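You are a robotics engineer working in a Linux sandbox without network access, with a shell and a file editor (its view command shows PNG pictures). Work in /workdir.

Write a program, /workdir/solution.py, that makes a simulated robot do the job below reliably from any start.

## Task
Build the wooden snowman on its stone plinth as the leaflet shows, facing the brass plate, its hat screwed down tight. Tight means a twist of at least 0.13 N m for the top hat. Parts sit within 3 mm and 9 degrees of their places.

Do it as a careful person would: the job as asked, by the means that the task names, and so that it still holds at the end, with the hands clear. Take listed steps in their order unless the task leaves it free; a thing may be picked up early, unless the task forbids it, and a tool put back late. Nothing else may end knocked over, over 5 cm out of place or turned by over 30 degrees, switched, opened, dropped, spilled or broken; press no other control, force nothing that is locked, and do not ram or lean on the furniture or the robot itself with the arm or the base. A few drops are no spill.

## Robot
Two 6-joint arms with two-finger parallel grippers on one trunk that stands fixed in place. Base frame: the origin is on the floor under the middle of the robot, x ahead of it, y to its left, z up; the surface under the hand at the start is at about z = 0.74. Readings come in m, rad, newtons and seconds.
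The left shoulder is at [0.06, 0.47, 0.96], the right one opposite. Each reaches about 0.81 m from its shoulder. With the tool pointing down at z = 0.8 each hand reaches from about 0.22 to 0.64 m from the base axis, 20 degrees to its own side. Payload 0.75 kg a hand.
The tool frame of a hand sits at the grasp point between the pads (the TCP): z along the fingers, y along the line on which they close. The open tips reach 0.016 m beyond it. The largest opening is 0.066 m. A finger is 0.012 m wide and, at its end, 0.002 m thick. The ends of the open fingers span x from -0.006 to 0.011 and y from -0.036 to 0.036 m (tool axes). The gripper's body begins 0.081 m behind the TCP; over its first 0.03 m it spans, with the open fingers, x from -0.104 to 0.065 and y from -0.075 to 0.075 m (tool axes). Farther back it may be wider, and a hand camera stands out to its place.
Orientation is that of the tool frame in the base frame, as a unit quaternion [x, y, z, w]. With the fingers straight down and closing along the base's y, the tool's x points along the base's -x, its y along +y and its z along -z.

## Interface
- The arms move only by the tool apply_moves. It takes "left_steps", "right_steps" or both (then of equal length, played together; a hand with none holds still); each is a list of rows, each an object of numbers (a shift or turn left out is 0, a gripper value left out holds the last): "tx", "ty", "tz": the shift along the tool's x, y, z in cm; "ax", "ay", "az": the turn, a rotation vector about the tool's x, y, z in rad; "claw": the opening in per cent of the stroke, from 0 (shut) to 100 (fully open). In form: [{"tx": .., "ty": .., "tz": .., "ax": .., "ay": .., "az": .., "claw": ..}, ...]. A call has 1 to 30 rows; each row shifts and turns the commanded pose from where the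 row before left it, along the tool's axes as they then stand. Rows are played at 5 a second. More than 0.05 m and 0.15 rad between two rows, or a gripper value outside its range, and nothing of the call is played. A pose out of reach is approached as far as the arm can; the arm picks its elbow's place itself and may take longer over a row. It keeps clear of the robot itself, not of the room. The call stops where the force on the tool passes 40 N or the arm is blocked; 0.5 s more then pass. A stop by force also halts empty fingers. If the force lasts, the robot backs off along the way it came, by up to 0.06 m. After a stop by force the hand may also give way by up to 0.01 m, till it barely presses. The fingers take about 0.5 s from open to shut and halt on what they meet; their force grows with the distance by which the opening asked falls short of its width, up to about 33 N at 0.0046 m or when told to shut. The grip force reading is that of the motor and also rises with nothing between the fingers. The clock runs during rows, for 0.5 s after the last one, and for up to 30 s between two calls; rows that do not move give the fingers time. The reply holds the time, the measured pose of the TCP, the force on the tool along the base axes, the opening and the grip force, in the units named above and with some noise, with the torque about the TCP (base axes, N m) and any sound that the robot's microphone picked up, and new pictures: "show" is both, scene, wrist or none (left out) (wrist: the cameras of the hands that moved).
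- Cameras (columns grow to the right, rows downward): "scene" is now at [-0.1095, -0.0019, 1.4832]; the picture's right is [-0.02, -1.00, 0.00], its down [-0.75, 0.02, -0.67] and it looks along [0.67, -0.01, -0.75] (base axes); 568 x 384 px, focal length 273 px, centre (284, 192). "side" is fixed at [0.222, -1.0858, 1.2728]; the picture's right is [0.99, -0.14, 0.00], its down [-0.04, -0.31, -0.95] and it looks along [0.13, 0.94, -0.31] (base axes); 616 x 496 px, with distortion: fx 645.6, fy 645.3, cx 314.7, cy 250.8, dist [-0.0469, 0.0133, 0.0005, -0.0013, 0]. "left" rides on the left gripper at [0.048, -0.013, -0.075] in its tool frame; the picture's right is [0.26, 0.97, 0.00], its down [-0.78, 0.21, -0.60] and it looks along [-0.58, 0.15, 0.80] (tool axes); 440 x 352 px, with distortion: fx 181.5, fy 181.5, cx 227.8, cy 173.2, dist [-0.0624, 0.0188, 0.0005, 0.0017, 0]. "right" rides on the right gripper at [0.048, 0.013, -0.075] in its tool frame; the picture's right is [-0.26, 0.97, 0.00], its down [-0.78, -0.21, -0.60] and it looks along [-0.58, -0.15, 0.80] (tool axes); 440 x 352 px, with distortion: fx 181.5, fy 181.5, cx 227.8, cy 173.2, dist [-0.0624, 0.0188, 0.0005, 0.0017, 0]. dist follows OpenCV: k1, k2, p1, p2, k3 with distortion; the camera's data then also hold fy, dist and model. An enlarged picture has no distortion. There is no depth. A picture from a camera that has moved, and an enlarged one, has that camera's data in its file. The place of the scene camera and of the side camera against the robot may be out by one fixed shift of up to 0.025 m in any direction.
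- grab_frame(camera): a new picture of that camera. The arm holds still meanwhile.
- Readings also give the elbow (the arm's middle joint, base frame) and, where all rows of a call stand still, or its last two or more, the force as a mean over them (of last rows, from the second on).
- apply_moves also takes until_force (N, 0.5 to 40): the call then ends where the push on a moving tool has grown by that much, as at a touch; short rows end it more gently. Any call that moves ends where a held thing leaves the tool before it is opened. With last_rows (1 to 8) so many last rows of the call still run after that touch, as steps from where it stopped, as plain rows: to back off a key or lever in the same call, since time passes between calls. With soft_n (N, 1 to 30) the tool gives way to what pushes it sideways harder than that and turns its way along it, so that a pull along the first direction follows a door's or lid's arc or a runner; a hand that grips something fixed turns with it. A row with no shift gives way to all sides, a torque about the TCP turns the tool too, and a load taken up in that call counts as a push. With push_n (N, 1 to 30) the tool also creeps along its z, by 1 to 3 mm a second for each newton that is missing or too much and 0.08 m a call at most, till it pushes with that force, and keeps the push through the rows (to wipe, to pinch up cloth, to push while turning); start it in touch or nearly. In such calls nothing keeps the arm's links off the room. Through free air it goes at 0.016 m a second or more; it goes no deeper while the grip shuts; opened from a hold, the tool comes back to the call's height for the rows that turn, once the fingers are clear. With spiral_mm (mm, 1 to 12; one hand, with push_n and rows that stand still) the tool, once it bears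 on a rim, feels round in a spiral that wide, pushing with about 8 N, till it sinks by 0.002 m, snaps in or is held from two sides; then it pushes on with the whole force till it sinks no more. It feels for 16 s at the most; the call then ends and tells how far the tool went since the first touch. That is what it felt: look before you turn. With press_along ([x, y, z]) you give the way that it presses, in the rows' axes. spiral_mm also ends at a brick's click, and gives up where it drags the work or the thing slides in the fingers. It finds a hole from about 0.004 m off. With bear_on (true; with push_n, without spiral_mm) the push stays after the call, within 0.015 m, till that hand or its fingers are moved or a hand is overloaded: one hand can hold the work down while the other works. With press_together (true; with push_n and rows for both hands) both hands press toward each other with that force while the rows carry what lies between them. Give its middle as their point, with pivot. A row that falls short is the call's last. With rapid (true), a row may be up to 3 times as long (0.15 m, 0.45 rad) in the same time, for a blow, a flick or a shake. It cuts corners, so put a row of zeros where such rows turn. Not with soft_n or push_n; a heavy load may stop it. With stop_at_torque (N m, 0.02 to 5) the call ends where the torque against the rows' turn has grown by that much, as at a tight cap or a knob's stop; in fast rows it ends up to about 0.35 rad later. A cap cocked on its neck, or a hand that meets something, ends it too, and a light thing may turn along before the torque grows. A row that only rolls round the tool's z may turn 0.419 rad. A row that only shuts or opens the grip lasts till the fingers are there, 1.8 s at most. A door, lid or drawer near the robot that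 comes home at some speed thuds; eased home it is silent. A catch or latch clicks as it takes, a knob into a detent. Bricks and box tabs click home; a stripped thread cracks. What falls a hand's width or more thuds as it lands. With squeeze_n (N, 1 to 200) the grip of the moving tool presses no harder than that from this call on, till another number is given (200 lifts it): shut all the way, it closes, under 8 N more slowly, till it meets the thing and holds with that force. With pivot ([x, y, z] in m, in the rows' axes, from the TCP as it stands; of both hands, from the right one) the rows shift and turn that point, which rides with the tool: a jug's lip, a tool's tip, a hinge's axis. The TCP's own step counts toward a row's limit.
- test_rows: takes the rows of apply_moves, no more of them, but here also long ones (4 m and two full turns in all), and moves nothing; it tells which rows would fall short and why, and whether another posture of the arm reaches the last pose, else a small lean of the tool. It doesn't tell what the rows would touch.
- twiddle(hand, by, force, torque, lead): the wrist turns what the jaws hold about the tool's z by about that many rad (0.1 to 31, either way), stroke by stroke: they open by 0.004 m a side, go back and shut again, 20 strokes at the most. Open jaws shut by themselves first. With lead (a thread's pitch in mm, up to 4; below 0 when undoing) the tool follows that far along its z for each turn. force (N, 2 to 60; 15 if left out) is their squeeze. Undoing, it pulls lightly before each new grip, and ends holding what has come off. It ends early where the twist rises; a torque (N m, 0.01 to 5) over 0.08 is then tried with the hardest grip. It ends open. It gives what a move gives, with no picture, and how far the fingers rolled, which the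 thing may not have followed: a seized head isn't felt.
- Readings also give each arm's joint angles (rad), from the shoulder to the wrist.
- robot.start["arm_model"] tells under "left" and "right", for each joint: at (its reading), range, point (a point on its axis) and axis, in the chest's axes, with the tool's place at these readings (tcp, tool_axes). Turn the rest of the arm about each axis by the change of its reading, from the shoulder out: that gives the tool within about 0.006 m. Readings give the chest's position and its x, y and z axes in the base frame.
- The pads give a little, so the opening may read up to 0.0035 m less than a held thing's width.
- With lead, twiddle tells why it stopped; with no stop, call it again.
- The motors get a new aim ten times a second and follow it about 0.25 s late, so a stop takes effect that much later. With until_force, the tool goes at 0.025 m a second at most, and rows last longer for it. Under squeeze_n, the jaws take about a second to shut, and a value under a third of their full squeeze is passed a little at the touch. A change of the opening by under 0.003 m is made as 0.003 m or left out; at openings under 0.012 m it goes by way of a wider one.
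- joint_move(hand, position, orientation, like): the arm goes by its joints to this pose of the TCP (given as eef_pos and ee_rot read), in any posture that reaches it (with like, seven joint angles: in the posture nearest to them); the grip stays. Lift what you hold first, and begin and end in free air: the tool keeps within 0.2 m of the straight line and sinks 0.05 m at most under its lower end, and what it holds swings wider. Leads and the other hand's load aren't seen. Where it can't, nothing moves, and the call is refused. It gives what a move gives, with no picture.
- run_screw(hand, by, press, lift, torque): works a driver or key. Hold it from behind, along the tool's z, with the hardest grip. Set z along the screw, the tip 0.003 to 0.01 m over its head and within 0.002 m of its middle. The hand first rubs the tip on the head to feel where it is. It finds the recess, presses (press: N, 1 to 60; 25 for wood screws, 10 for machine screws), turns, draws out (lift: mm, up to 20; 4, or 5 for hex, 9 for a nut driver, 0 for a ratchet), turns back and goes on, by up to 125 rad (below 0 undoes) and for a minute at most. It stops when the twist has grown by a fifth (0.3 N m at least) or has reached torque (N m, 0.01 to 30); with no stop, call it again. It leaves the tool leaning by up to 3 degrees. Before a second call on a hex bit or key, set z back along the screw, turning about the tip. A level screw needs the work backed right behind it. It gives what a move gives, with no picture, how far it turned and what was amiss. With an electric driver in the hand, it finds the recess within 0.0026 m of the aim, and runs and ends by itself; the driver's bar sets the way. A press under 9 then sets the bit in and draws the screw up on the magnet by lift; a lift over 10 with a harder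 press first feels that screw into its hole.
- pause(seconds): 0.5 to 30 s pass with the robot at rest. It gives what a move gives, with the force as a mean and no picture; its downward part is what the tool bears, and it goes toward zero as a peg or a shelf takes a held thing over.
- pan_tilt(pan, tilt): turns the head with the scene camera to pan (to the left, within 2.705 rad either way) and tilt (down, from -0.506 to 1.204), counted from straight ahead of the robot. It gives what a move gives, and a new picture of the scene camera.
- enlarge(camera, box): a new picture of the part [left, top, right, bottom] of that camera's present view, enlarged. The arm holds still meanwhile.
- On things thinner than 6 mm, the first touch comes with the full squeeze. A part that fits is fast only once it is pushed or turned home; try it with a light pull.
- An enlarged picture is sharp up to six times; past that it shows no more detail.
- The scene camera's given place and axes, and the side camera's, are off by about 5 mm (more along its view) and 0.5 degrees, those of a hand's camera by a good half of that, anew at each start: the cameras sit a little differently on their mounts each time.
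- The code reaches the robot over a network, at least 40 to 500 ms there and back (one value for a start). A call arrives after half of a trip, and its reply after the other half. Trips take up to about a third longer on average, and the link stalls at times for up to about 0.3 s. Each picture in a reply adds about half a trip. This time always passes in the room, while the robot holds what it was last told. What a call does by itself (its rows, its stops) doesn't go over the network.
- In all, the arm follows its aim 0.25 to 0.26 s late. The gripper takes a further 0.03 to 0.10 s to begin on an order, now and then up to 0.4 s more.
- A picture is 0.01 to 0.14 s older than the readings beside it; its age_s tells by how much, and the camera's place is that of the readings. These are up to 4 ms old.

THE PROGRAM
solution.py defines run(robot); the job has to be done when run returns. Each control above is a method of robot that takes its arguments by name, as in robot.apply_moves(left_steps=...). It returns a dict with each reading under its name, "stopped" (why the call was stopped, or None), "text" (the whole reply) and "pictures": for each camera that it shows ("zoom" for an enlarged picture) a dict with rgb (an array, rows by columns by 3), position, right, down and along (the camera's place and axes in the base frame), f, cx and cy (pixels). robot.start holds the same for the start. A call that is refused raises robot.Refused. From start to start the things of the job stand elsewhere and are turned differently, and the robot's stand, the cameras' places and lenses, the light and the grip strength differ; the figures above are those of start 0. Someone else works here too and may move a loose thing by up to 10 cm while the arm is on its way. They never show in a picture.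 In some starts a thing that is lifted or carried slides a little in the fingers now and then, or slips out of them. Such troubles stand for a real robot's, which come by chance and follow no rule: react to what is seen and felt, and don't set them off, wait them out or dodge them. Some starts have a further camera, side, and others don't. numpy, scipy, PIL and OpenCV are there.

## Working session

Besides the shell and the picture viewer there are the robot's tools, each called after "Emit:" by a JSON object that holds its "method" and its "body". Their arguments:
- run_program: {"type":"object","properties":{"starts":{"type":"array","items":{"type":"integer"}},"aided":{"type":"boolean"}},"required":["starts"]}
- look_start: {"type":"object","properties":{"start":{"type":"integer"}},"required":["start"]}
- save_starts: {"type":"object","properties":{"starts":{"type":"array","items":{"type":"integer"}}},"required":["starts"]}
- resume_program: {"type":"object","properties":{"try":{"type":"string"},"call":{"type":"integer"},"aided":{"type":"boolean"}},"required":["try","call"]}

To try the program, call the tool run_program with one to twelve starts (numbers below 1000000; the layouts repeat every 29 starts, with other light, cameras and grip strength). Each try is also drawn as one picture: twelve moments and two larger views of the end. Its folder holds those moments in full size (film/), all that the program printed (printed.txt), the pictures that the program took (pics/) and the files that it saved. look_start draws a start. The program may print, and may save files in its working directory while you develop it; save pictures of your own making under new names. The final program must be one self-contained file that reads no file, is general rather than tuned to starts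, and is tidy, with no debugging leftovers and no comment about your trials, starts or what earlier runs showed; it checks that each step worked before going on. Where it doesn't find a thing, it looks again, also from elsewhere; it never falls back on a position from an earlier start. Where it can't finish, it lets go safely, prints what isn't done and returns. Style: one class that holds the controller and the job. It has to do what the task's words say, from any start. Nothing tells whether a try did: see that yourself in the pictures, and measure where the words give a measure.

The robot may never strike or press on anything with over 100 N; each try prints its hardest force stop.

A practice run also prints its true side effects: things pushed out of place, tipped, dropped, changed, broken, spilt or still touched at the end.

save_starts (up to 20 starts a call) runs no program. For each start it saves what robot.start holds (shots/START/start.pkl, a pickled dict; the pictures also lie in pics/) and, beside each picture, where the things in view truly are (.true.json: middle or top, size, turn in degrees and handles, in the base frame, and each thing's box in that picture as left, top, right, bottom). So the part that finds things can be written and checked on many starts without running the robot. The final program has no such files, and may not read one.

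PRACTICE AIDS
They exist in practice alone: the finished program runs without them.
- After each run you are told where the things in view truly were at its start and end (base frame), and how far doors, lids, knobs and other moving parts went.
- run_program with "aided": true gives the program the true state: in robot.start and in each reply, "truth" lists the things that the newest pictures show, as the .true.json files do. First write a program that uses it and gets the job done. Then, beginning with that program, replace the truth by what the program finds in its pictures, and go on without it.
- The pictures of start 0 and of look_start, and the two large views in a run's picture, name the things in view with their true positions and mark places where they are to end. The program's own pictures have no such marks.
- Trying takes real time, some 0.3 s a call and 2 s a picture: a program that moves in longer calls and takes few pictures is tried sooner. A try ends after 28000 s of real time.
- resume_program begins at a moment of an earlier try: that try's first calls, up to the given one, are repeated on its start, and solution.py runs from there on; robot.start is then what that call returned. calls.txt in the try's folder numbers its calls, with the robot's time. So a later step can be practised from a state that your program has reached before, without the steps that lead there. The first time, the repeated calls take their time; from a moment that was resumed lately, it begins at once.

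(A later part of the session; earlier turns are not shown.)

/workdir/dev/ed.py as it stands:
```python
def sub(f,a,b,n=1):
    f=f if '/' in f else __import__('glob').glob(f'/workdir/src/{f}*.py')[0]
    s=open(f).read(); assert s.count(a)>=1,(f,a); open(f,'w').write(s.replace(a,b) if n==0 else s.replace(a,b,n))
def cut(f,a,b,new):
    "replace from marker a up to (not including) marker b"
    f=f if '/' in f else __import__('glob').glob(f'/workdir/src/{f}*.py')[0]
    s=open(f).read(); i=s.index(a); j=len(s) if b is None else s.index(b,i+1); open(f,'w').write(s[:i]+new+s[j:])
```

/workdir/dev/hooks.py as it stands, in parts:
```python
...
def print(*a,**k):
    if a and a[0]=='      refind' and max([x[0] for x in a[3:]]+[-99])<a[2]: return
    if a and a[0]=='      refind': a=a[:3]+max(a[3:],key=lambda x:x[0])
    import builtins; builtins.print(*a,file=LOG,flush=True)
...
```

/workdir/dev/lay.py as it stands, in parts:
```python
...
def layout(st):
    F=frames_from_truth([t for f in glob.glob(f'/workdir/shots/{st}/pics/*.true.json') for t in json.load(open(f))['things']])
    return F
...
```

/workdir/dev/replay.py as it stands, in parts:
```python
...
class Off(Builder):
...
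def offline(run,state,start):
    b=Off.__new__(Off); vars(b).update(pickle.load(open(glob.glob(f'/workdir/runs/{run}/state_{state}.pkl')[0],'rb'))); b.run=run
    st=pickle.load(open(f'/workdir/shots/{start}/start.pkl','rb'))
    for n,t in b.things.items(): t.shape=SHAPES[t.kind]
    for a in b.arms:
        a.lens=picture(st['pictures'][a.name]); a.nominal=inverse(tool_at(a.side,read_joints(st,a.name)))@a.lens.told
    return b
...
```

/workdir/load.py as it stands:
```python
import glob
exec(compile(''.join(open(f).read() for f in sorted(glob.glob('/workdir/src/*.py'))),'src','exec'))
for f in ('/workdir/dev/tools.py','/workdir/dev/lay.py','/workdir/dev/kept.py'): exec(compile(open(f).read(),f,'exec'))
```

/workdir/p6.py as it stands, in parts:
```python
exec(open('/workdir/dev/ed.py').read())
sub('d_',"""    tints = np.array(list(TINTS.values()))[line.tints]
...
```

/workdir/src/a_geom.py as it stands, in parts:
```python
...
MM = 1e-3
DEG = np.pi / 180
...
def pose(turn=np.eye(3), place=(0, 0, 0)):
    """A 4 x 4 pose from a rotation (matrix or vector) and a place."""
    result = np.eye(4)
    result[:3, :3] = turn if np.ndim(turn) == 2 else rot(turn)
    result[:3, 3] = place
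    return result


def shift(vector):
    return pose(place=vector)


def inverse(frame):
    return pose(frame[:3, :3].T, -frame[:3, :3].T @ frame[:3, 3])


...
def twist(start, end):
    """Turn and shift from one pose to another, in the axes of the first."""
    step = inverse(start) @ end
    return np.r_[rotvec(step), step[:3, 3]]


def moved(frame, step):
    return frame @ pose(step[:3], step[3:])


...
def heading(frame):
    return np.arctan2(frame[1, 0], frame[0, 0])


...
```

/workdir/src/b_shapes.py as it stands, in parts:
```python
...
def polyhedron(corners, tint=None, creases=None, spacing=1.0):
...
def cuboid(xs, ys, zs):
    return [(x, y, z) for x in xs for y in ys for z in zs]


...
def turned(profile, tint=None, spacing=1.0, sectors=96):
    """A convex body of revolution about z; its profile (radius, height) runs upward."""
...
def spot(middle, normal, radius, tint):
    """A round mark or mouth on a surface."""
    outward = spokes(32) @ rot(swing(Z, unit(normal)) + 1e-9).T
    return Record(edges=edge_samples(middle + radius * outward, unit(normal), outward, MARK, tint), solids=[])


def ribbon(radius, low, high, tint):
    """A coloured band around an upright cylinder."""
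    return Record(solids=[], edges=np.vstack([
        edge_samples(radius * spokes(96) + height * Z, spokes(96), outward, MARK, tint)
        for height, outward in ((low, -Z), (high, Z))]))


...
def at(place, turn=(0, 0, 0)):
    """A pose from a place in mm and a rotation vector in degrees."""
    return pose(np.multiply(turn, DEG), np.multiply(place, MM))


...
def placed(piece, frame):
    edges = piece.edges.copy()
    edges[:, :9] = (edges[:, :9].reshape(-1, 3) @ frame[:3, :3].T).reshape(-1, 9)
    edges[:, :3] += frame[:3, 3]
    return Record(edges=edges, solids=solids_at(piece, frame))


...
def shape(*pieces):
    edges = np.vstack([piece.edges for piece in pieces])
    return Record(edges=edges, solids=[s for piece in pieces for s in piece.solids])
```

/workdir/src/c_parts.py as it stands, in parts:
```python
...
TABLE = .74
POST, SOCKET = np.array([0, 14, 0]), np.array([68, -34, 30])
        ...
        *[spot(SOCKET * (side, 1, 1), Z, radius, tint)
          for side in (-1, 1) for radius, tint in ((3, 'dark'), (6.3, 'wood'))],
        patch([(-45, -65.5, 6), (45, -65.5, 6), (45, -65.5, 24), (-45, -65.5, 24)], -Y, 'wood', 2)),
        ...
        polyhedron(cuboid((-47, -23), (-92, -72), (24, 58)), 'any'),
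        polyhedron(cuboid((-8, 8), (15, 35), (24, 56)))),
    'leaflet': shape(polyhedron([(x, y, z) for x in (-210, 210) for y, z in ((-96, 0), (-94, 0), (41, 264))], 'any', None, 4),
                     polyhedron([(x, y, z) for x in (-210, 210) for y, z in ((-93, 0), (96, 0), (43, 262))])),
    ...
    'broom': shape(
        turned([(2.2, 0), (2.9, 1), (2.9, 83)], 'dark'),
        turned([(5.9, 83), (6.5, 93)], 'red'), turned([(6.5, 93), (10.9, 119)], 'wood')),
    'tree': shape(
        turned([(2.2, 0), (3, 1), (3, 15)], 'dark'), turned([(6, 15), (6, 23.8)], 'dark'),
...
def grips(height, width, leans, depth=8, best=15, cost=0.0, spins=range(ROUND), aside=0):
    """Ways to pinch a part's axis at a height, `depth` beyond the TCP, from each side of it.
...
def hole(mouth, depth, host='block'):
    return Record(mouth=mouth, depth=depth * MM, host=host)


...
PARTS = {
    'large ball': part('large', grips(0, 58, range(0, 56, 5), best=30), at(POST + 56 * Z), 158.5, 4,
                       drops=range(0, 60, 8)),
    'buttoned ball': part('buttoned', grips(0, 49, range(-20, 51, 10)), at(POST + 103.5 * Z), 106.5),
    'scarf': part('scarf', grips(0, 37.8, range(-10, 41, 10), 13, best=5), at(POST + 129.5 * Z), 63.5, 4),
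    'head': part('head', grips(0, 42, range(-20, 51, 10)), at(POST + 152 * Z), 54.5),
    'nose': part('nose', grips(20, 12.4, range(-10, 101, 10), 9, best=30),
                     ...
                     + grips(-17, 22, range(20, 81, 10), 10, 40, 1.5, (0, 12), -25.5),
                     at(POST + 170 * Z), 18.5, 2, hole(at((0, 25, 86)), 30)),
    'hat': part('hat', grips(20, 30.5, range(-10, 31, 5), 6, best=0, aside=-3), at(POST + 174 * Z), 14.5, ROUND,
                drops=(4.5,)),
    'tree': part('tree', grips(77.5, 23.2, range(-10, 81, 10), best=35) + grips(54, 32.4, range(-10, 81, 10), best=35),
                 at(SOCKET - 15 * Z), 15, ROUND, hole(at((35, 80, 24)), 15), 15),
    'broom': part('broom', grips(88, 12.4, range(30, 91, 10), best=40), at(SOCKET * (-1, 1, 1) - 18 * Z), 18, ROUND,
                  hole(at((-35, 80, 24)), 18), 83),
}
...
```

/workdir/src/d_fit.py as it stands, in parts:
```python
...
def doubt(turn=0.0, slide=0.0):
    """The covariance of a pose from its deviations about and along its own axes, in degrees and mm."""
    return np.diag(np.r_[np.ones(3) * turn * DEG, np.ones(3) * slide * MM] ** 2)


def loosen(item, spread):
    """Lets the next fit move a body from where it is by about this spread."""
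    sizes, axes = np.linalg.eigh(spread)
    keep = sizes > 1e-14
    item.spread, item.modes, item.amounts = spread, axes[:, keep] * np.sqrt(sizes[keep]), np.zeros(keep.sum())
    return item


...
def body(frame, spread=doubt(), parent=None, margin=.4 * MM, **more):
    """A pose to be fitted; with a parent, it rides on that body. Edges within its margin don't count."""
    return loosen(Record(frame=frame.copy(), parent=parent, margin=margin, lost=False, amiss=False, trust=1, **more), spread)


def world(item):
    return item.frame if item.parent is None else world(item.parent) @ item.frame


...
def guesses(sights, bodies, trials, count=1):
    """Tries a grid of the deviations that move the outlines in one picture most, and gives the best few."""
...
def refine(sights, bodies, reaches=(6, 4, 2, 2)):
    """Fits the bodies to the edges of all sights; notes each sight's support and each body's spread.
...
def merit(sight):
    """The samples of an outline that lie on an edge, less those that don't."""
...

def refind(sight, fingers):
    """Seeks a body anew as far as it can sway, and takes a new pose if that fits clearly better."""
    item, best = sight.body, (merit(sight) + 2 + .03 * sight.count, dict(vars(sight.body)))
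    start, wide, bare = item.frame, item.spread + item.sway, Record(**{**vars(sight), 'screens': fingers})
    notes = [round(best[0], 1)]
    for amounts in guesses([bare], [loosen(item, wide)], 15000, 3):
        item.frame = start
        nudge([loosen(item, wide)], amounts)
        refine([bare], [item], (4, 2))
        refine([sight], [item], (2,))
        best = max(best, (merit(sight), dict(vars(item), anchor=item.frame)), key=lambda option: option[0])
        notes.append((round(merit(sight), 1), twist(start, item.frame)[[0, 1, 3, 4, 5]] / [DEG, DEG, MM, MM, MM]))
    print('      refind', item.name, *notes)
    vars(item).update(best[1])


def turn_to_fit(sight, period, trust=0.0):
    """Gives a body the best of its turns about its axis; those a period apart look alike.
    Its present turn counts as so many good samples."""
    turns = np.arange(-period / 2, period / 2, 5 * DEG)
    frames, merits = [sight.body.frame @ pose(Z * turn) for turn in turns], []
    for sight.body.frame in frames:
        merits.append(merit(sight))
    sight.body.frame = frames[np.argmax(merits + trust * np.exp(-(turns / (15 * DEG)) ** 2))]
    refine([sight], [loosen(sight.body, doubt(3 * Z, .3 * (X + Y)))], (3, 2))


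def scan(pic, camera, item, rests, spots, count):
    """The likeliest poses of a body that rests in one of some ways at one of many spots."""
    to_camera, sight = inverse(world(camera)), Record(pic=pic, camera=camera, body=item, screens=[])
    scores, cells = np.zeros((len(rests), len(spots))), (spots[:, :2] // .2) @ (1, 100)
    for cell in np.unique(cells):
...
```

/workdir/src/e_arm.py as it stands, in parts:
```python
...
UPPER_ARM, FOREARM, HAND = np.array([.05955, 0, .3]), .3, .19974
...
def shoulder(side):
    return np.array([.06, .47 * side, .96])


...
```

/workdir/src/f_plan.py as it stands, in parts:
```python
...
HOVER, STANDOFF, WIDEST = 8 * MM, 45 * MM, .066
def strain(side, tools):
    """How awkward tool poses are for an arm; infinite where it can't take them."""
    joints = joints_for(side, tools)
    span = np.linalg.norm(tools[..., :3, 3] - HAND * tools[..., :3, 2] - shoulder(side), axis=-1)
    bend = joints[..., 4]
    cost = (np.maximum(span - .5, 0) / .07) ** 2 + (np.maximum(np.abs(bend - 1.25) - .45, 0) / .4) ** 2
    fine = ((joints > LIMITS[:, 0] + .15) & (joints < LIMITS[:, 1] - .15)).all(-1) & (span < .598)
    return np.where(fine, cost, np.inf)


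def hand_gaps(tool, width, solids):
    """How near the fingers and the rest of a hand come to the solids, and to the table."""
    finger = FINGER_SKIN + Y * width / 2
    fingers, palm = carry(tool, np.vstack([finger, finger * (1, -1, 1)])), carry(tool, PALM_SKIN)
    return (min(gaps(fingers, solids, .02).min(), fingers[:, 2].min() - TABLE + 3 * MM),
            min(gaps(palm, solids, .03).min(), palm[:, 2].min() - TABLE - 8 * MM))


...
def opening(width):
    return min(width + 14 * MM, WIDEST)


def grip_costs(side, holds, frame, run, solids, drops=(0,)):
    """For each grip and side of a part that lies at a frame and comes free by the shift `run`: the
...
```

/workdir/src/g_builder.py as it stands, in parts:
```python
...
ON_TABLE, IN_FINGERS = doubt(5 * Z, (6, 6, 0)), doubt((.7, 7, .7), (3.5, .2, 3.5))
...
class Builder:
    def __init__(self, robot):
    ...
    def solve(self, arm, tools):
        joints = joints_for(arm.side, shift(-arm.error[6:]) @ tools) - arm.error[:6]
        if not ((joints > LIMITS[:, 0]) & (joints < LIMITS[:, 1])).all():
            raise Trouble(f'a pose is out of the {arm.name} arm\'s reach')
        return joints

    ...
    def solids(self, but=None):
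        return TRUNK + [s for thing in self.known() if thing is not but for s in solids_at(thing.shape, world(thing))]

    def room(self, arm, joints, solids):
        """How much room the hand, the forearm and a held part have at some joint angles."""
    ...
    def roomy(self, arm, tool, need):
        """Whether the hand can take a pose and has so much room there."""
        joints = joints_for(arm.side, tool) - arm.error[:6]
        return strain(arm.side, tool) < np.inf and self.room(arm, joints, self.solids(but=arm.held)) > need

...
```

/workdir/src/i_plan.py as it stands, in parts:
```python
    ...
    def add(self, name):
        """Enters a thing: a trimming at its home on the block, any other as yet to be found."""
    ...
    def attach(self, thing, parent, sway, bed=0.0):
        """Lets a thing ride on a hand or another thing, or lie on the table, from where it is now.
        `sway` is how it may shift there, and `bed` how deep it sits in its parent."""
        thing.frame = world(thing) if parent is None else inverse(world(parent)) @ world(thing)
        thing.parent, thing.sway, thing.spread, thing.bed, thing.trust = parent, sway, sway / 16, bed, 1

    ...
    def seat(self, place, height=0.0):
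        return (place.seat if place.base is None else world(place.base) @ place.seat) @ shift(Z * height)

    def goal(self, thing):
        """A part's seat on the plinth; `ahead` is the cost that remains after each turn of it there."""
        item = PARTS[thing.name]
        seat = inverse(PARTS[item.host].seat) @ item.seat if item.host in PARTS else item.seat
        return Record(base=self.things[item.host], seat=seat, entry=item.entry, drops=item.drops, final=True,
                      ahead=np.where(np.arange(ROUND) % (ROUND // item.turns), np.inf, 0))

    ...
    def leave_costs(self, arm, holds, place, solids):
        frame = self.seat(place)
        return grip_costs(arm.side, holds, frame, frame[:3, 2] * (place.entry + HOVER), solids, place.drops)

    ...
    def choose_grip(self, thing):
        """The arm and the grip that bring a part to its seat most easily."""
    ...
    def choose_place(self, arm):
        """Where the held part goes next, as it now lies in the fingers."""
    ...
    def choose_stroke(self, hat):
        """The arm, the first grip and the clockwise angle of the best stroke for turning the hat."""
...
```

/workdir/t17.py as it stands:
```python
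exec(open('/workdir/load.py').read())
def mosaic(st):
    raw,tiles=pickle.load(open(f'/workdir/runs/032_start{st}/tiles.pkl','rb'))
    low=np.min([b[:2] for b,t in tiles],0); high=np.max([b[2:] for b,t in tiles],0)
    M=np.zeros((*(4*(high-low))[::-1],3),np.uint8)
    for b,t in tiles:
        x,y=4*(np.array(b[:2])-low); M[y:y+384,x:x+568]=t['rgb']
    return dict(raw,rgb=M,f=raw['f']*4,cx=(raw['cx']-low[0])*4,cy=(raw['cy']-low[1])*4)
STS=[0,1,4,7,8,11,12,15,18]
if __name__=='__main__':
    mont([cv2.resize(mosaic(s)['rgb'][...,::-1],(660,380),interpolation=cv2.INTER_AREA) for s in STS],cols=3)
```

View /workdir/m.png

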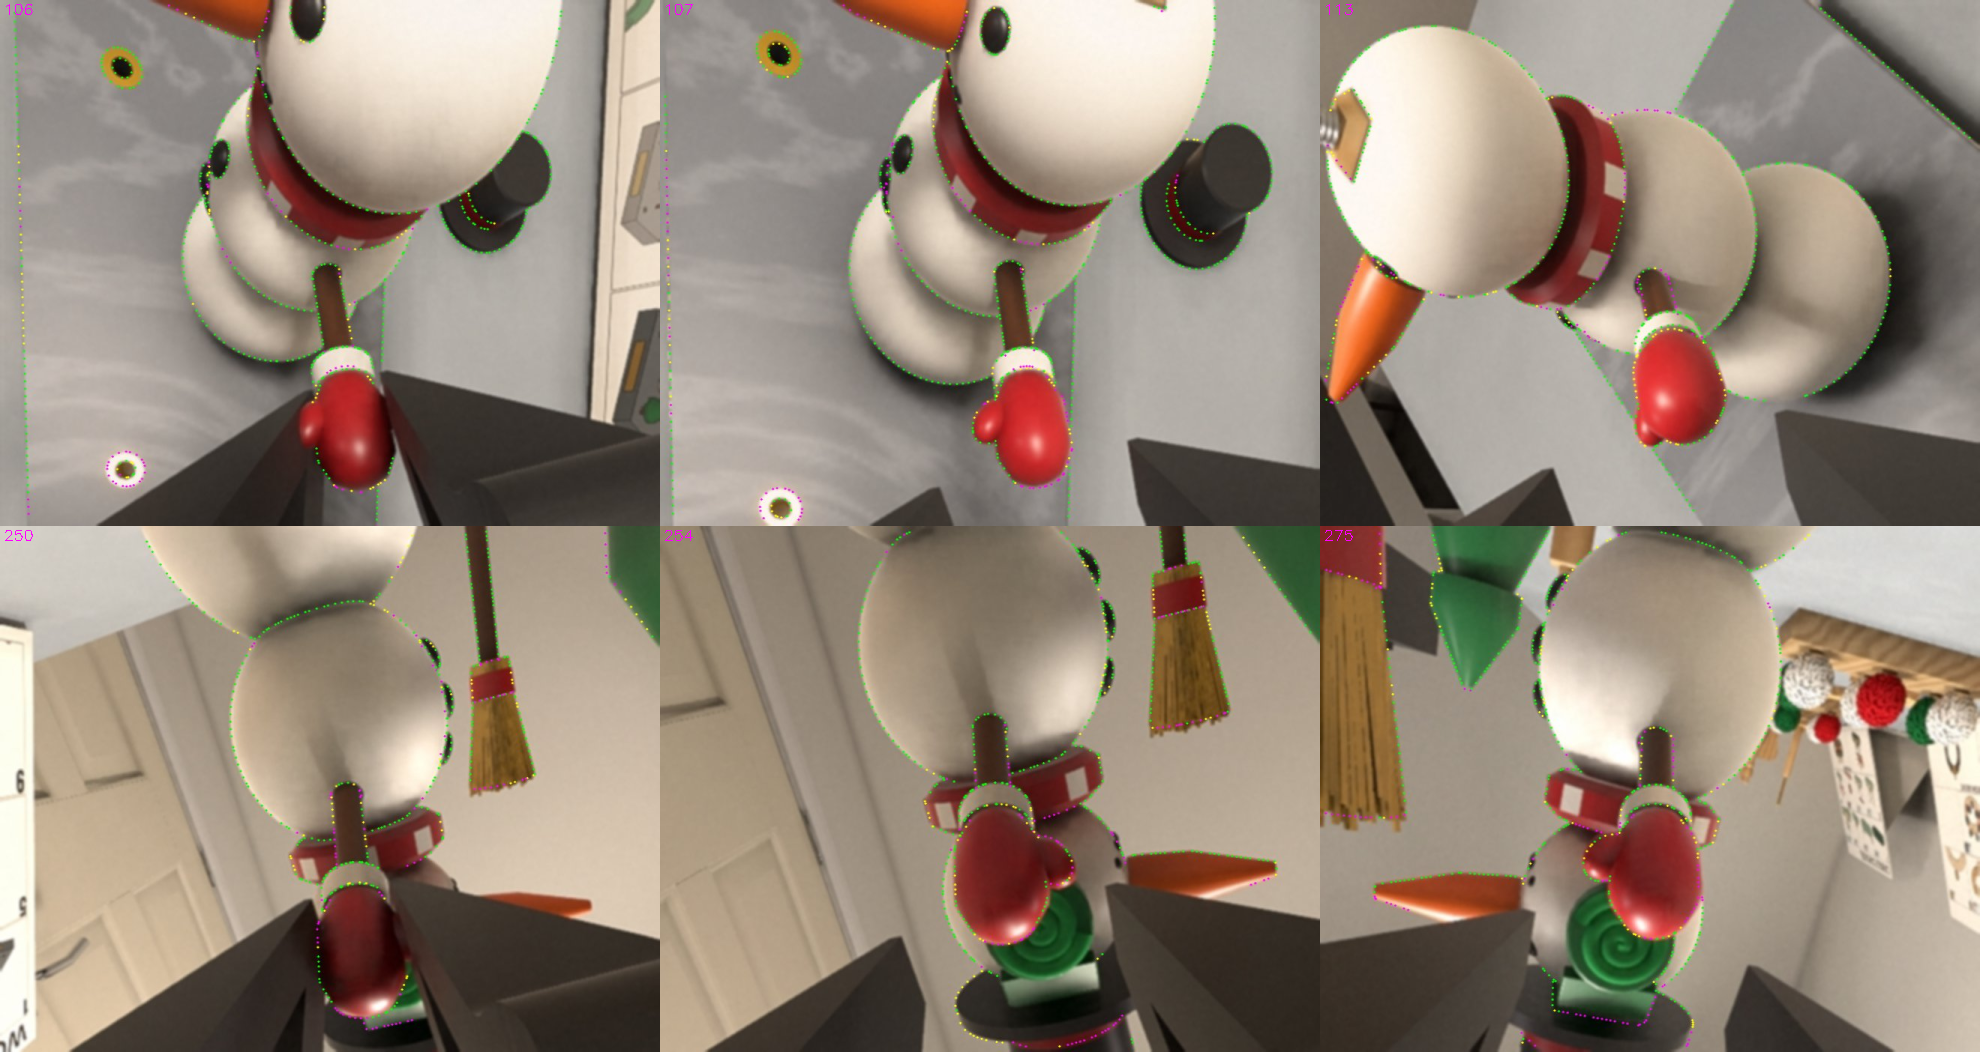

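```bash
cd /workdir; ls runs/035_start2/*trouble*; cat > t25.py <<'E'
exec(open('load.py').read()); exec(open('dev/replay.py').read())
b=offline('035_start2','trouble_c*',2); arm=b.arms[0]; th=arm.held
place=b.choose_place(arm)
print(arm.joints, b.room(arm,arm.joints,b.solids(but=th)))
for h in (place.entry+STANDOFF,place.entry+.012):
    tool=b.seat(place,h)@inverse(th.frame); j=b.solve(arm,tool); print(j,b.room(arm,j,b.solids(but=th)),b.roomy(arm,tool,.015))
E
python3 t25.py; cat t18.py | head -40
```

```text
runs/035_start2/state_trouble_c646.pkl
PLACE 0 20 0.003886571088017698
[ 1.12  0.86  1.01 -0.55  0.7   0.88] 0.016492290734234194
[ 0.41  0.19  2.01  0.94  0.89 -1.78] 0.03463750611991831 True
[ 0.41  0.26  2.04  1.01  0.83 -1.89] 0.012000000000000233 False
exec(open('/workdir/t17.py').read().split("if __name__")[0])
import re
def mosaic(st):
    raw,tiles=pickle.load(open(f'/workdir/runs/032_start{st}/tiles.pkl','rb'))
    low=np.min([b[:2] for b,t in tiles],0); high=np.max([b[2:] for b,t in tiles],0)
    M=np.zeros((*(4*(high-low))[::-1],3),np.float32)
    for b,t in tiles:
        x,y=4*(np.array(b[:2])-low); small=cv2.resize(t['rgb'],(142,96),interpolation=cv2.INTER_AREA).astype(float)
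        g=np.median((raw['rgb'][b[1]:b[3],b[0]:b[2]]+1.)/(small+1),axis=(0,1))
        M[y:y+384,x:x+568]=t['rgb']*g
    return picture(dict(raw,rgb=M,f=raw['f']*4,cx=(raw['cx']-low[0])*4,cy=(raw['cy']-low[1])*4))
if __name__=='__main__':
  ims=[]
  for st in (1,4,7,12):
    pic=mosaic(st); F=layout(st); cam=body(pic.told,doubt(.5,15))
    B={n:body(shift(Z*2*MM*(n=='plinth'))@F[n],shape=SHAPES[PARTS[n].kind if n in PARTS else n]) for n in F}
    S=[Record(pic=pic,camera=cam,body=b,screens=[]) for n,b in B.items()]
    S0=[s for s in S if s.body is not B.get('leaflet')]
    search(S0,[cam]); loosen(cam,doubt(.5,10)); search(S0,[cam]); refine(S0,[cam],(8,6,4,2,2))
    print(st,(cam.frame[:3,3]-pic.told[:3,3])*1e3,twist(pic.told,cam.frame)[:3]/DEG,{n:round(s.support,2) for n,s in zip(B,S) if hasattr(s,'support')})
    ims.append(overlay(S,1)[:,450:1450])
  mont(ims,cols=2)
```

```bash
cd /workdir; grep -l choose_grip t*.py dev/*.py; cat t16.py | head -50
```

```text
t20.py
dev/e8.py
exec(open('/workdir/load.py').read())
V=kept(glob.glob('runs/027*/keep.pkl')[0])
print(list(V))
def hat(p):
    return shape(turned([(p.R, 0), (p.R, p.t)], 'dark'), turned([(p.r0, p.t), (p.r1, p.b)]),
                 turned([(p.r1, p.b), (p.r2, p.h-p.c),(p.r2-p.c,p.h)], 'dark'), ribbon(p.rb, p.t, p.b, 'red'))
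ns=[n for n in V if 'hat' in V[n].things]
S=[sight_of(V[n],'hat') for n in ns if n not in (277,278,279)]
B=[loosen(s.body,doubt(.5,.5)) for i,s in enumerate(S)]
p=dimfit(hat,dict(R=25,t=3.5,r0=14.3,r1=14.7,b=10.5,r2=15.9,h=32,c=1,rb=14.7),S,B,(16,12,10,8,6,4,3,3)); 
for s in S: s.body.shape=hat(Record(**p))
ims=[overlay([S[i]],1.4) for i in (0,1,2,3,5,7,11,15,len(S)-1)]
mont(ims,cols=3)
```

```bash
cd /workdir; cat > p7.py <<'E'
exec(open('/workdir/dev/ed.py').read())
# shapes
sub('c_',"((3, 'dark'), (6.3, 'wood'))","((3, 'dark'), (6.3, 'any'))")
sub('c_',"""        polyhedron(cuboid((-8, 8), (15, 35), (24, 56)))),
""","""        polyhedron(cuboid((-9, 9), (17, 35), (24, 56)), 'any'), placed(turned([(4.5, 56), (4.5, 61)]), at(26 * Y)),
        *[spot((x, y, 24), Z, 3.2, 'dark') for x in (-35, 35) for y in (-25, 80)]),
""")
cut('c_',"        turned([(2.2, 0), (2.9, 1), (2.9, 83)], 'dark'),","    'tree': shape(","""        turned([(2.2, 0), (2.9, 1), (2.9, 83.4)], 'dark'), turned([(5.7, 83.4), (5.7, 86.5)], 'any'),
        turned([(6.45, 86.5), (6.45, 93.1)], 'red'), ribbon(6.45, 86.5, 93.1, 'red'),
        turned([(6.25, 93.1), (10.8, 119.9)], 'any')),
""")
sub('c_',"hole(at((0, 25, 86)), 30)","hole(at((0, 26, 61)), 5)")
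sub('c_',"grips(88, 12.4, range(30, 91, 10), best=40)","grips(90, 13, range(30, 91, 10), best=40)")
sub('c_',"hole(at((35, 80, 24)), 15), 15),","hole(at((35, 80, 24)), 15), 15, drops=(2,)),")
sub('c_',"hole(at((-35, 80, 24)), 18), 83),","hole(at((-35, 80, 24)), 18), 83, drops=(2,)),")
# axial search
cut('d_',"def refind(","def turn_to_fit",'''def refind(sight, fingers):
    """Seeks a body anew as far as it can sway, and takes a new pose if that fits clearly better.
    As a slide along its axis shifts few of its edges, those slides are all tried, too."""
    item, best = sight.body, (merit(sight) + 2 + .03 * sight.count, dict(vars(sight.body)))
    start, wide, bare = item.frame, item.spread + item.sway, Record(**{**vars(sight), 'screens': fingers})
    notes = [round(best[0], 1)]
    loosen(item, wide)
    for frame in [moved(start, item.modes @ amounts) for amounts in guesses([bare], [item], 15000, 3)] + [None]:
        item.frame = slid(sight, best[1]['frame'], 3.5 * np.sqrt(wide[5, 5])) if frame is None else frame
        loosen(item, wide)
        item.amounts = np.linalg.lstsq(item.modes, twist(start, item.frame), rcond=None)[0]
        refine([bare], [item], (4, 2))
        refine([sight], [item], (2,))
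        best = max(best, (merit(sight), dict(vars(item), anchor=item.frame)), key=lambda option: option[0])
        notes.append((round(merit(sight), 1), twist(start, item.frame)[[0, 1, 3, 4, 5]] / [DEG, DEG, MM, MM, MM], frame is None))
    print('      refind', item.name, *notes)
    vars(item).update(best[1])


def fittest(sight, frames, bonus=0.0):
    merits = []
    for sight.body.frame in frames:
        merits.append(merit(sight))
    return frames[np.argmax(np.add(merits, bonus))]


def slid(sight, frame, reach):
    return fittest(sight, [frame @ shift(Z * step) for step in np.linspace(-reach, reach, 1 + int(2 * reach / MM))])


''')
cut('d_',"    frames, merits = [sight.body.frame @ pose(Z * turn)","    refine([sight], [loosen(sight.body, doubt(3 * Z","""    sight.body.frame = fittest(sight, [sight.body.frame @ pose(Z * turn) for turn in turns],
                               trust * np.exp(-(turns / (15 * DEG)) ** 2))
""")
E
python3 p7.py; cat > t26.py <<'E'
exec(open('load.py').read()); exec(open('dev/replay.py').read())
import sys
def scene(st,move=None):
    b=Off.__new__(Off); b.robot=Record(start=pickle.load(open(f'shots/{st}/start.pkl','rb')))
    Builder.__init__(b,b.robot); F=layout(st)
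    for n,f in F.items():
        t=b.things[n]; t.frame=shift(Z*2*MM*(n=='plinth'))@f; t.lost=False; b.attach(t,None,ON_TABLE)
    if move: b.things['plinth'].frame=shift(move[:2]+(0,))@b.things['plinth'].frame@pose(Z*move[2]*DEG)
    sp=np.stack(np.meshgrid(np.arange(.26,.56,.02),np.arange(-.3,.3,.02),TABLE),-1).reshape(-1,3); b.bare=sp
    return b
def study(st,move=None):
    b=scene(st,move); out=[]
    if b.things['plinth'].lost or b.things['block'].lost: return
    for n in PARTS:
        t=b.things[n]
        if not t.lost:
            try: b.choose_grip(t); out.append(f'{LAST[2]:.1f}{LAST[3][0]}')
            except Trouble as e: out.append('NONE')
        else: out.append('?')
        g=b.goal(t); t.lost=False; t.parent=g.base; t.frame=g.seat; t.bed=g.entry
        if n=='hat':
            try: b.choose_stroke(t); out.append(f'S{LAST[1]:.1f}')
            except Trouble: out.append('SNONE')
    import builtins; builtins.print(st,' '.join(f'{o:>6}' for o in out),flush=True)
def print(*a):
    global LAST; LAST=a
if __name__=='__main__':
    for st in eval(sys.argv[1]): study(st,eval(sys.argv[2]) if len(sys.argv)>2 else None)
E
sed -i 's/(span < .598)/(span < .583)/' src/f_plan.py; (timeout 560 python3 t26.py "range(0,10)" > /tmp/a.txt 2>&1 &) ; timeout 560 python3 t26.py "range(10,20)" > /tmp/b.txt 2>&1; sleep 5; cat /tmp/a.txt /tmp/b.txt
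```

```text
0   2.6l   0.6l   1.3l   0.1l   3.8r   6.4r   0.0r   2.1r   0.7l   S1.8   6.6r   0.2r
1   4.4r   1.0r   4.4l   4.2l   4.1r   0.0r   2.2r   1.5r   6.2l   S0.7   0.2r   NONE
2   2.6l   0.5l   0.8l   0.0l   4.3r   0.4r   0.3l   2.3r   0.6l   S0.8   0.3r   1.0l
3   2.6l   0.6l   0.8l   0.0l   4.2r   0.0r   1.0l   2.5r   0.8l   S0.7   0.3r   2.4l
4   3.3r   5.6l   3.7r   1.4l   4.4r   0.0r   1.8r   1.5r   1.4r   S0.9   0.2r   0.2r
5   2.6l   0.5l   0.9l   1.5l   5.5r   0.4r   0.3l   2.6r   0.5l   S0.6   0.3r   0.6l
6   2.6l   0.6l   0.6l   0.1l   4.2r   0.2r   1.1l   1.9r   0.4l   S0.6   0.2r   1.1l
7   2.6l   0.6l   1.3l   2.3l   2.8r   0.1r   5.4r   2.1r   NONE   S1.7   0.2r   1.1r
8   4.2l   0.6l   1.6l   0.2l   2.7r   0.1r   5.7r   1.4r   1.0l   S3.5   0.2r   0.4r
10   3.1l   0.5l   0.6l   0.0l   4.2r   0.0r   1.1l   1.8r   0.5l   S0.7   0.3r   1.4l
11   2.7l   0.6l   1.6l   0.4l   4.2r   0.1r   1.3l   1.8r   NONE   S3.5   0.2r   0.9r
12   2.6l   0.5l   0.5l   0.4l   4.6l   6.8r   0.8r   6.8r   0.4l   S0.6   2.6r   0.3r
13   3.5l   1.2l   2.9l   0.9l   3.4r   0.0r   1.7r   1.5r   3.1l   S0.6   0.2r   NONE
14   2.6l   0.5l   1.1l   0.3l   4.9l   0.1r   6.7l   1.8r   0.6l   S1.4   1.1r   0.9l
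15   2.6l   1.0l   1.6l   2.4l   4.4r   0.1r   0.9l   1.8r   9.8r   S3.5   0.2r   2.0r
16   2.8l   1.2l   1.3l   0.1l   4.9r   7.3r   0.0r   2.1r   0.7l   S1.6   0.4r   0.2r
17   2.6l   0.7l   1.4l   0.3l   4.1r   6.4r   0.0r   2.7r   0.8l   S2.7   1.6r   0.2r
18   2.7l   6.8l   2.2l   0.3l   2.3r   0.0r   6.0r   1.3r   1.1l   S3.8   0.2r   0.3r
19   2.6l   0.5l   0.8l   0.2l   4.6r   0.2r   0.4l   2.1r   0.5l   S0.8   0.2r   1.2l
```

```bash
cd /workdir; cat > p8.py <<'E'
exec(open('/workdir/dev/ed.py').read())
sub('f_',"(span < .583)","(span < .597)")
sub('f_',"""    cost = (np.maximum(span - .5, 0) / .07) ** 2 + (np.maximum(np.abs(bend - 1.25) - .45, 0) / .4) ** 2
""","""    cost = sum(np.maximum(excess, 0) ** 2 for excess in ((span - .5) / .07, (span - .575) / .006, (np.abs(bend - 1.25) - .45) / .4))
""")
sub('c_',"grips(20, 30.5, range(-10, 31, 5), 6","grips(20, 30.5, range(-30, 41, 5), 6")
sub('c_',"grips(90, 13, range(30, 91, 10), best=40)","grips(90, 13, range(20, 101, 10), best=40) + grips(90, 13, range(-90, -49, 10), best=-70, cost=3)")
sub('c_',"range(-20, 51, 10)), at(POST + 103.5","range(-30, 51, 10)), at(POST + 103.5")
sub('c_',"grips(0, 42, range(-20, 51, 10))","grips(0, 42, range(-30, 51, 10))")
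sub('c_',"range(-10, 41, 10), 13, best=5","range(-20, 41, 10), 13, best=5")
E
python3 p8.py; sed -i "s/out.append(f'{LAST\[2\]:.1f}{LAST\[3\]\[0\]}')/out.append(f'{LAST[2]:.1f}{LAST[3][0]}{LAST[4]:.0f}')/; s/{o:>6}/{o:>8}/" t26.py; (timeout 560 python3 t26.py "[0,1,4,7,8,11]" > /tmp/a.txt 2>&1 &) ; timeout 560 python3 t26.py "[12,13,14,15,17,18]" > /tmp/b.txt 2>&1; sleep 5; cat /tmp/a.txt /tmp/b.txt
```

```text
0   2.6l50   0.6l40   1.3l10   0.1l20   3.8r80   6.4r30   0.0r30   2.1r40   0.7l20     S2.0   6.6r30   0.2r40
1   4.4r30   1.0r30   5.5l40   4.3l50   4.1r90   0.0r20   2.2r60   1.5r30   3.6r40     S0.7   0.2r30     NONE
4   3.3r55   5.6l20   3.7r40   1.4l40   4.4r90   0.0r20   1.8r60   1.5r20   1.4r25     S0.9   0.2r40   0.2r40
7   2.6l50   0.6l30   1.3l10   2.3l20   2.8r80   0.1r20   5.4r30   2.1r50     NONE     S1.8   0.2r40   1.1r50
8   4.2l35   0.6l40   1.6l20   0.2l30   2.7r80   0.1r20   5.7r30   1.4r20   1.0l25     S3.5   0.2r30   0.4r50
12   2.6l50   0.5l30    0.5l0   0.4l20   4.6l90   6.8r20   0.8r30   6.8r20    0.4l5     S0.6   2.6r40   0.3r40
13   3.5l55   1.2l40   2.9l30   0.9l40   3.4r80   0.0r30   1.7r60   1.5r30   2.9l35     S0.6   0.2r30     NONE
14   2.6l50   0.5l30   1.1l10   0.3l20   4.9l90   0.1r20   6.7l30   1.8r30   0.6l15     S1.4   1.1r50   0.9l40
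15   2.6l50   1.0l40   1.6l20   2.6l40   4.4r90   0.1r20   0.9l30   1.8r40   9.1r20     S3.7   0.2r30   2.0r60
17   2.6l50   0.7l30   1.4l20   0.3l30   4.1r80   6.4r30   0.0r30   2.7r50   0.8l20     S2.8   1.6r50   0.2r40
18   2.7l50   6.8l40   2.2l20   0.3l30   2.3r70   0.0r20   6.0r40   1.3r20   1.1l25     S4.0   0.2r30   0.3r50
```

```bash
cd /workdir; cat > t27.py <<'E'
__name__='x'; exec(open('t26.py').read()); del print
def upto(st,name,move=None):
    b=scene(st,move)
    for n in PARTS:
        t=b.things[n]
        if n==name: return b,t
        g=b.goal(t); t.lost=False; t.parent=g.base; t.frame=g.seat; t.bed=g.entry
for st,name in ((1,'broom'),(13,'broom'),(7,'hat')):
    b,t=upto(st,name); holds=PARTS[name].grips; solids=b.solids(but=t); g=b.goal(t)
    print(st,name,world(t)[:3,3],b.seat(g)[:3,3],heading(b.things['plinth'].frame)/DEG)
    for arm in b.arms:
        run=world(t)[:3,2]*(t.bed+HOVER)
        print(arm.name,'take ',grip_costs(arm.side,holds,world(t),run,solids)[0].min(1))
        print(arm.name,'leave',b.leave_costs(arm,holds,g,solids)[0].min(1))
        print(arm.name,'reach',np.array([strain(arm.side,b.seat(g)@h.tools).min() for h in holds]))
E
python3 t27.py
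```

```text
1 broom [ 0.49 -0.27  0.75] [ 0.48 -0.08  0.75] -176.0
left take  [inf inf inf inf inf inf inf inf inf inf inf inf inf inf]
left leave [ inf  inf 1.22 1.09 0.77 0.52 0.28 0.19  inf  inf 2.21 0.51 0.73 1.01]
left reach [ inf 9.58 1.05 0.87 0.6  0.35 0.08 0.    inf 0.   0.07 0.32 0.56 0.83]
right take  [0.   0.   0.   0.   0.   0.   0.   1.44  inf  inf  inf 0.19 0.   0.  ]
right leave [inf inf inf inf inf inf inf inf inf inf inf inf inf inf]
right reach [0.05 0.01 0.01 0.   0.   0.   0.   0.   0.   0.   0.   0.   0.   0.  ]
13 broom [ 0.49 -0.26  0.75] [ 0.43 -0.05  0.75] 179.0
left take  [inf inf inf inf inf inf inf inf inf inf inf inf inf inf]
left leave [13.16  0.75  0.56  0.33  0.22  0.17  0.17  0.17  2.     inf  2.1   0.17  0.21  0.31]
left reach [1.26 0.42 0.35 0.16 0.04 0.   0.   0.   0.   0.   0.   0.   0.03 0.14]
right take  [0.   0.   0.   0.   0.   0.   0.   1.44  inf  inf  inf 0.19 0.   0.  ]
right leave [inf inf inf inf inf inf inf inf inf inf inf inf inf inf]
right reach [0. 0. 0. 0. 0. 0. 0. 0. 0. 0. 0. 0. 0. 0.]
7 hat [0.58 0.02 0.74] [0.44 0.07 0.92] -85.0
left take  [inf inf inf inf inf inf inf inf inf inf inf inf inf inf inf]
left leave [0.38 0.38 0.44 0.62 0.95 1.45 9.88 1.42 0.9  0.58 0.42 0.38 0.38 0.38 0.38]
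left reach [0.   0.   0.02 0.15 0.39 0.73 1.21 0.71 0.35 0.12 0.01 0.   0.   0.   0.  ]
right take  [inf inf inf inf inf inf inf inf inf inf inf inf inf inf inf]
right leave [11.63   inf   inf   inf   inf   inf   inf   inf   inf   inf   inf   inf  5.89  1.37  0.97]
right reach [5.7   inf  inf  inf  inf  inf  inf  inf  inf  inf  inf  inf 2.17 0.82 0.54]
```

```bash
cd /workdir; cat > t27b.py <<'E'
exec(open('t27.py').read().split('for st,name')[0])
b,t=upto(7,'hat'); holds=PARTS['hat'].grips; solids=b.solids(but=t)
for arm in b.arms:
  for h in holds:
    T=world(t)@h.tools; c=strain(arm.side,T); sp=np.linalg.norm(T[:,:3,3]-HAND*T[:,:3,2]-shoulder(arm.side),axis=1)
    o=[(int(k),round(float(sp[k]),3),*[int(1e3*g) for g in np.min([hand_gaps(T[k]@shift(-Z*d),opening(h.width),solids) for d in (0,.02,.045)],0)]) for k in np.flatnonzero(c<np.inf)]
    print(arm.name,round(np.degrees(np.arctan2(-h.tools[0,0,2],-h.tools[0,2,2]))),round(sp.min(),3),o)
E
python3 t27b.py
```

```text
left 30 0.584 []
left 25 0.6 []
left 20 0.616 []
left 15 0.633 []
left 10 0.65 []
left 5 0.668 []
left 0 0.686 []
left -5 0.668 []
left -10 0.65 []
left -15 0.633 []
left -20 0.616 []
left -25 0.599 []
left -30 0.583 []
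left -35 0.568 []
left -40 0.555 [(12, 0.56, 11, -13), (13, 0.555, 11, -9), (14, 0.561, 11, -19)]
right 30 0.612 []
right 25 0.627 []
right 20 0.643 []
right 15 0.66 []
right 10 0.678 []
right 5 0.695 []
right 0 0.713 []
right -5 0.695 []
right -10 0.678 []
right -15 0.66 []
right -20 0.643 []
right -25 0.627 []
right -30 0.611 []
right -35 0.596 []
right -40 0.583 []
```

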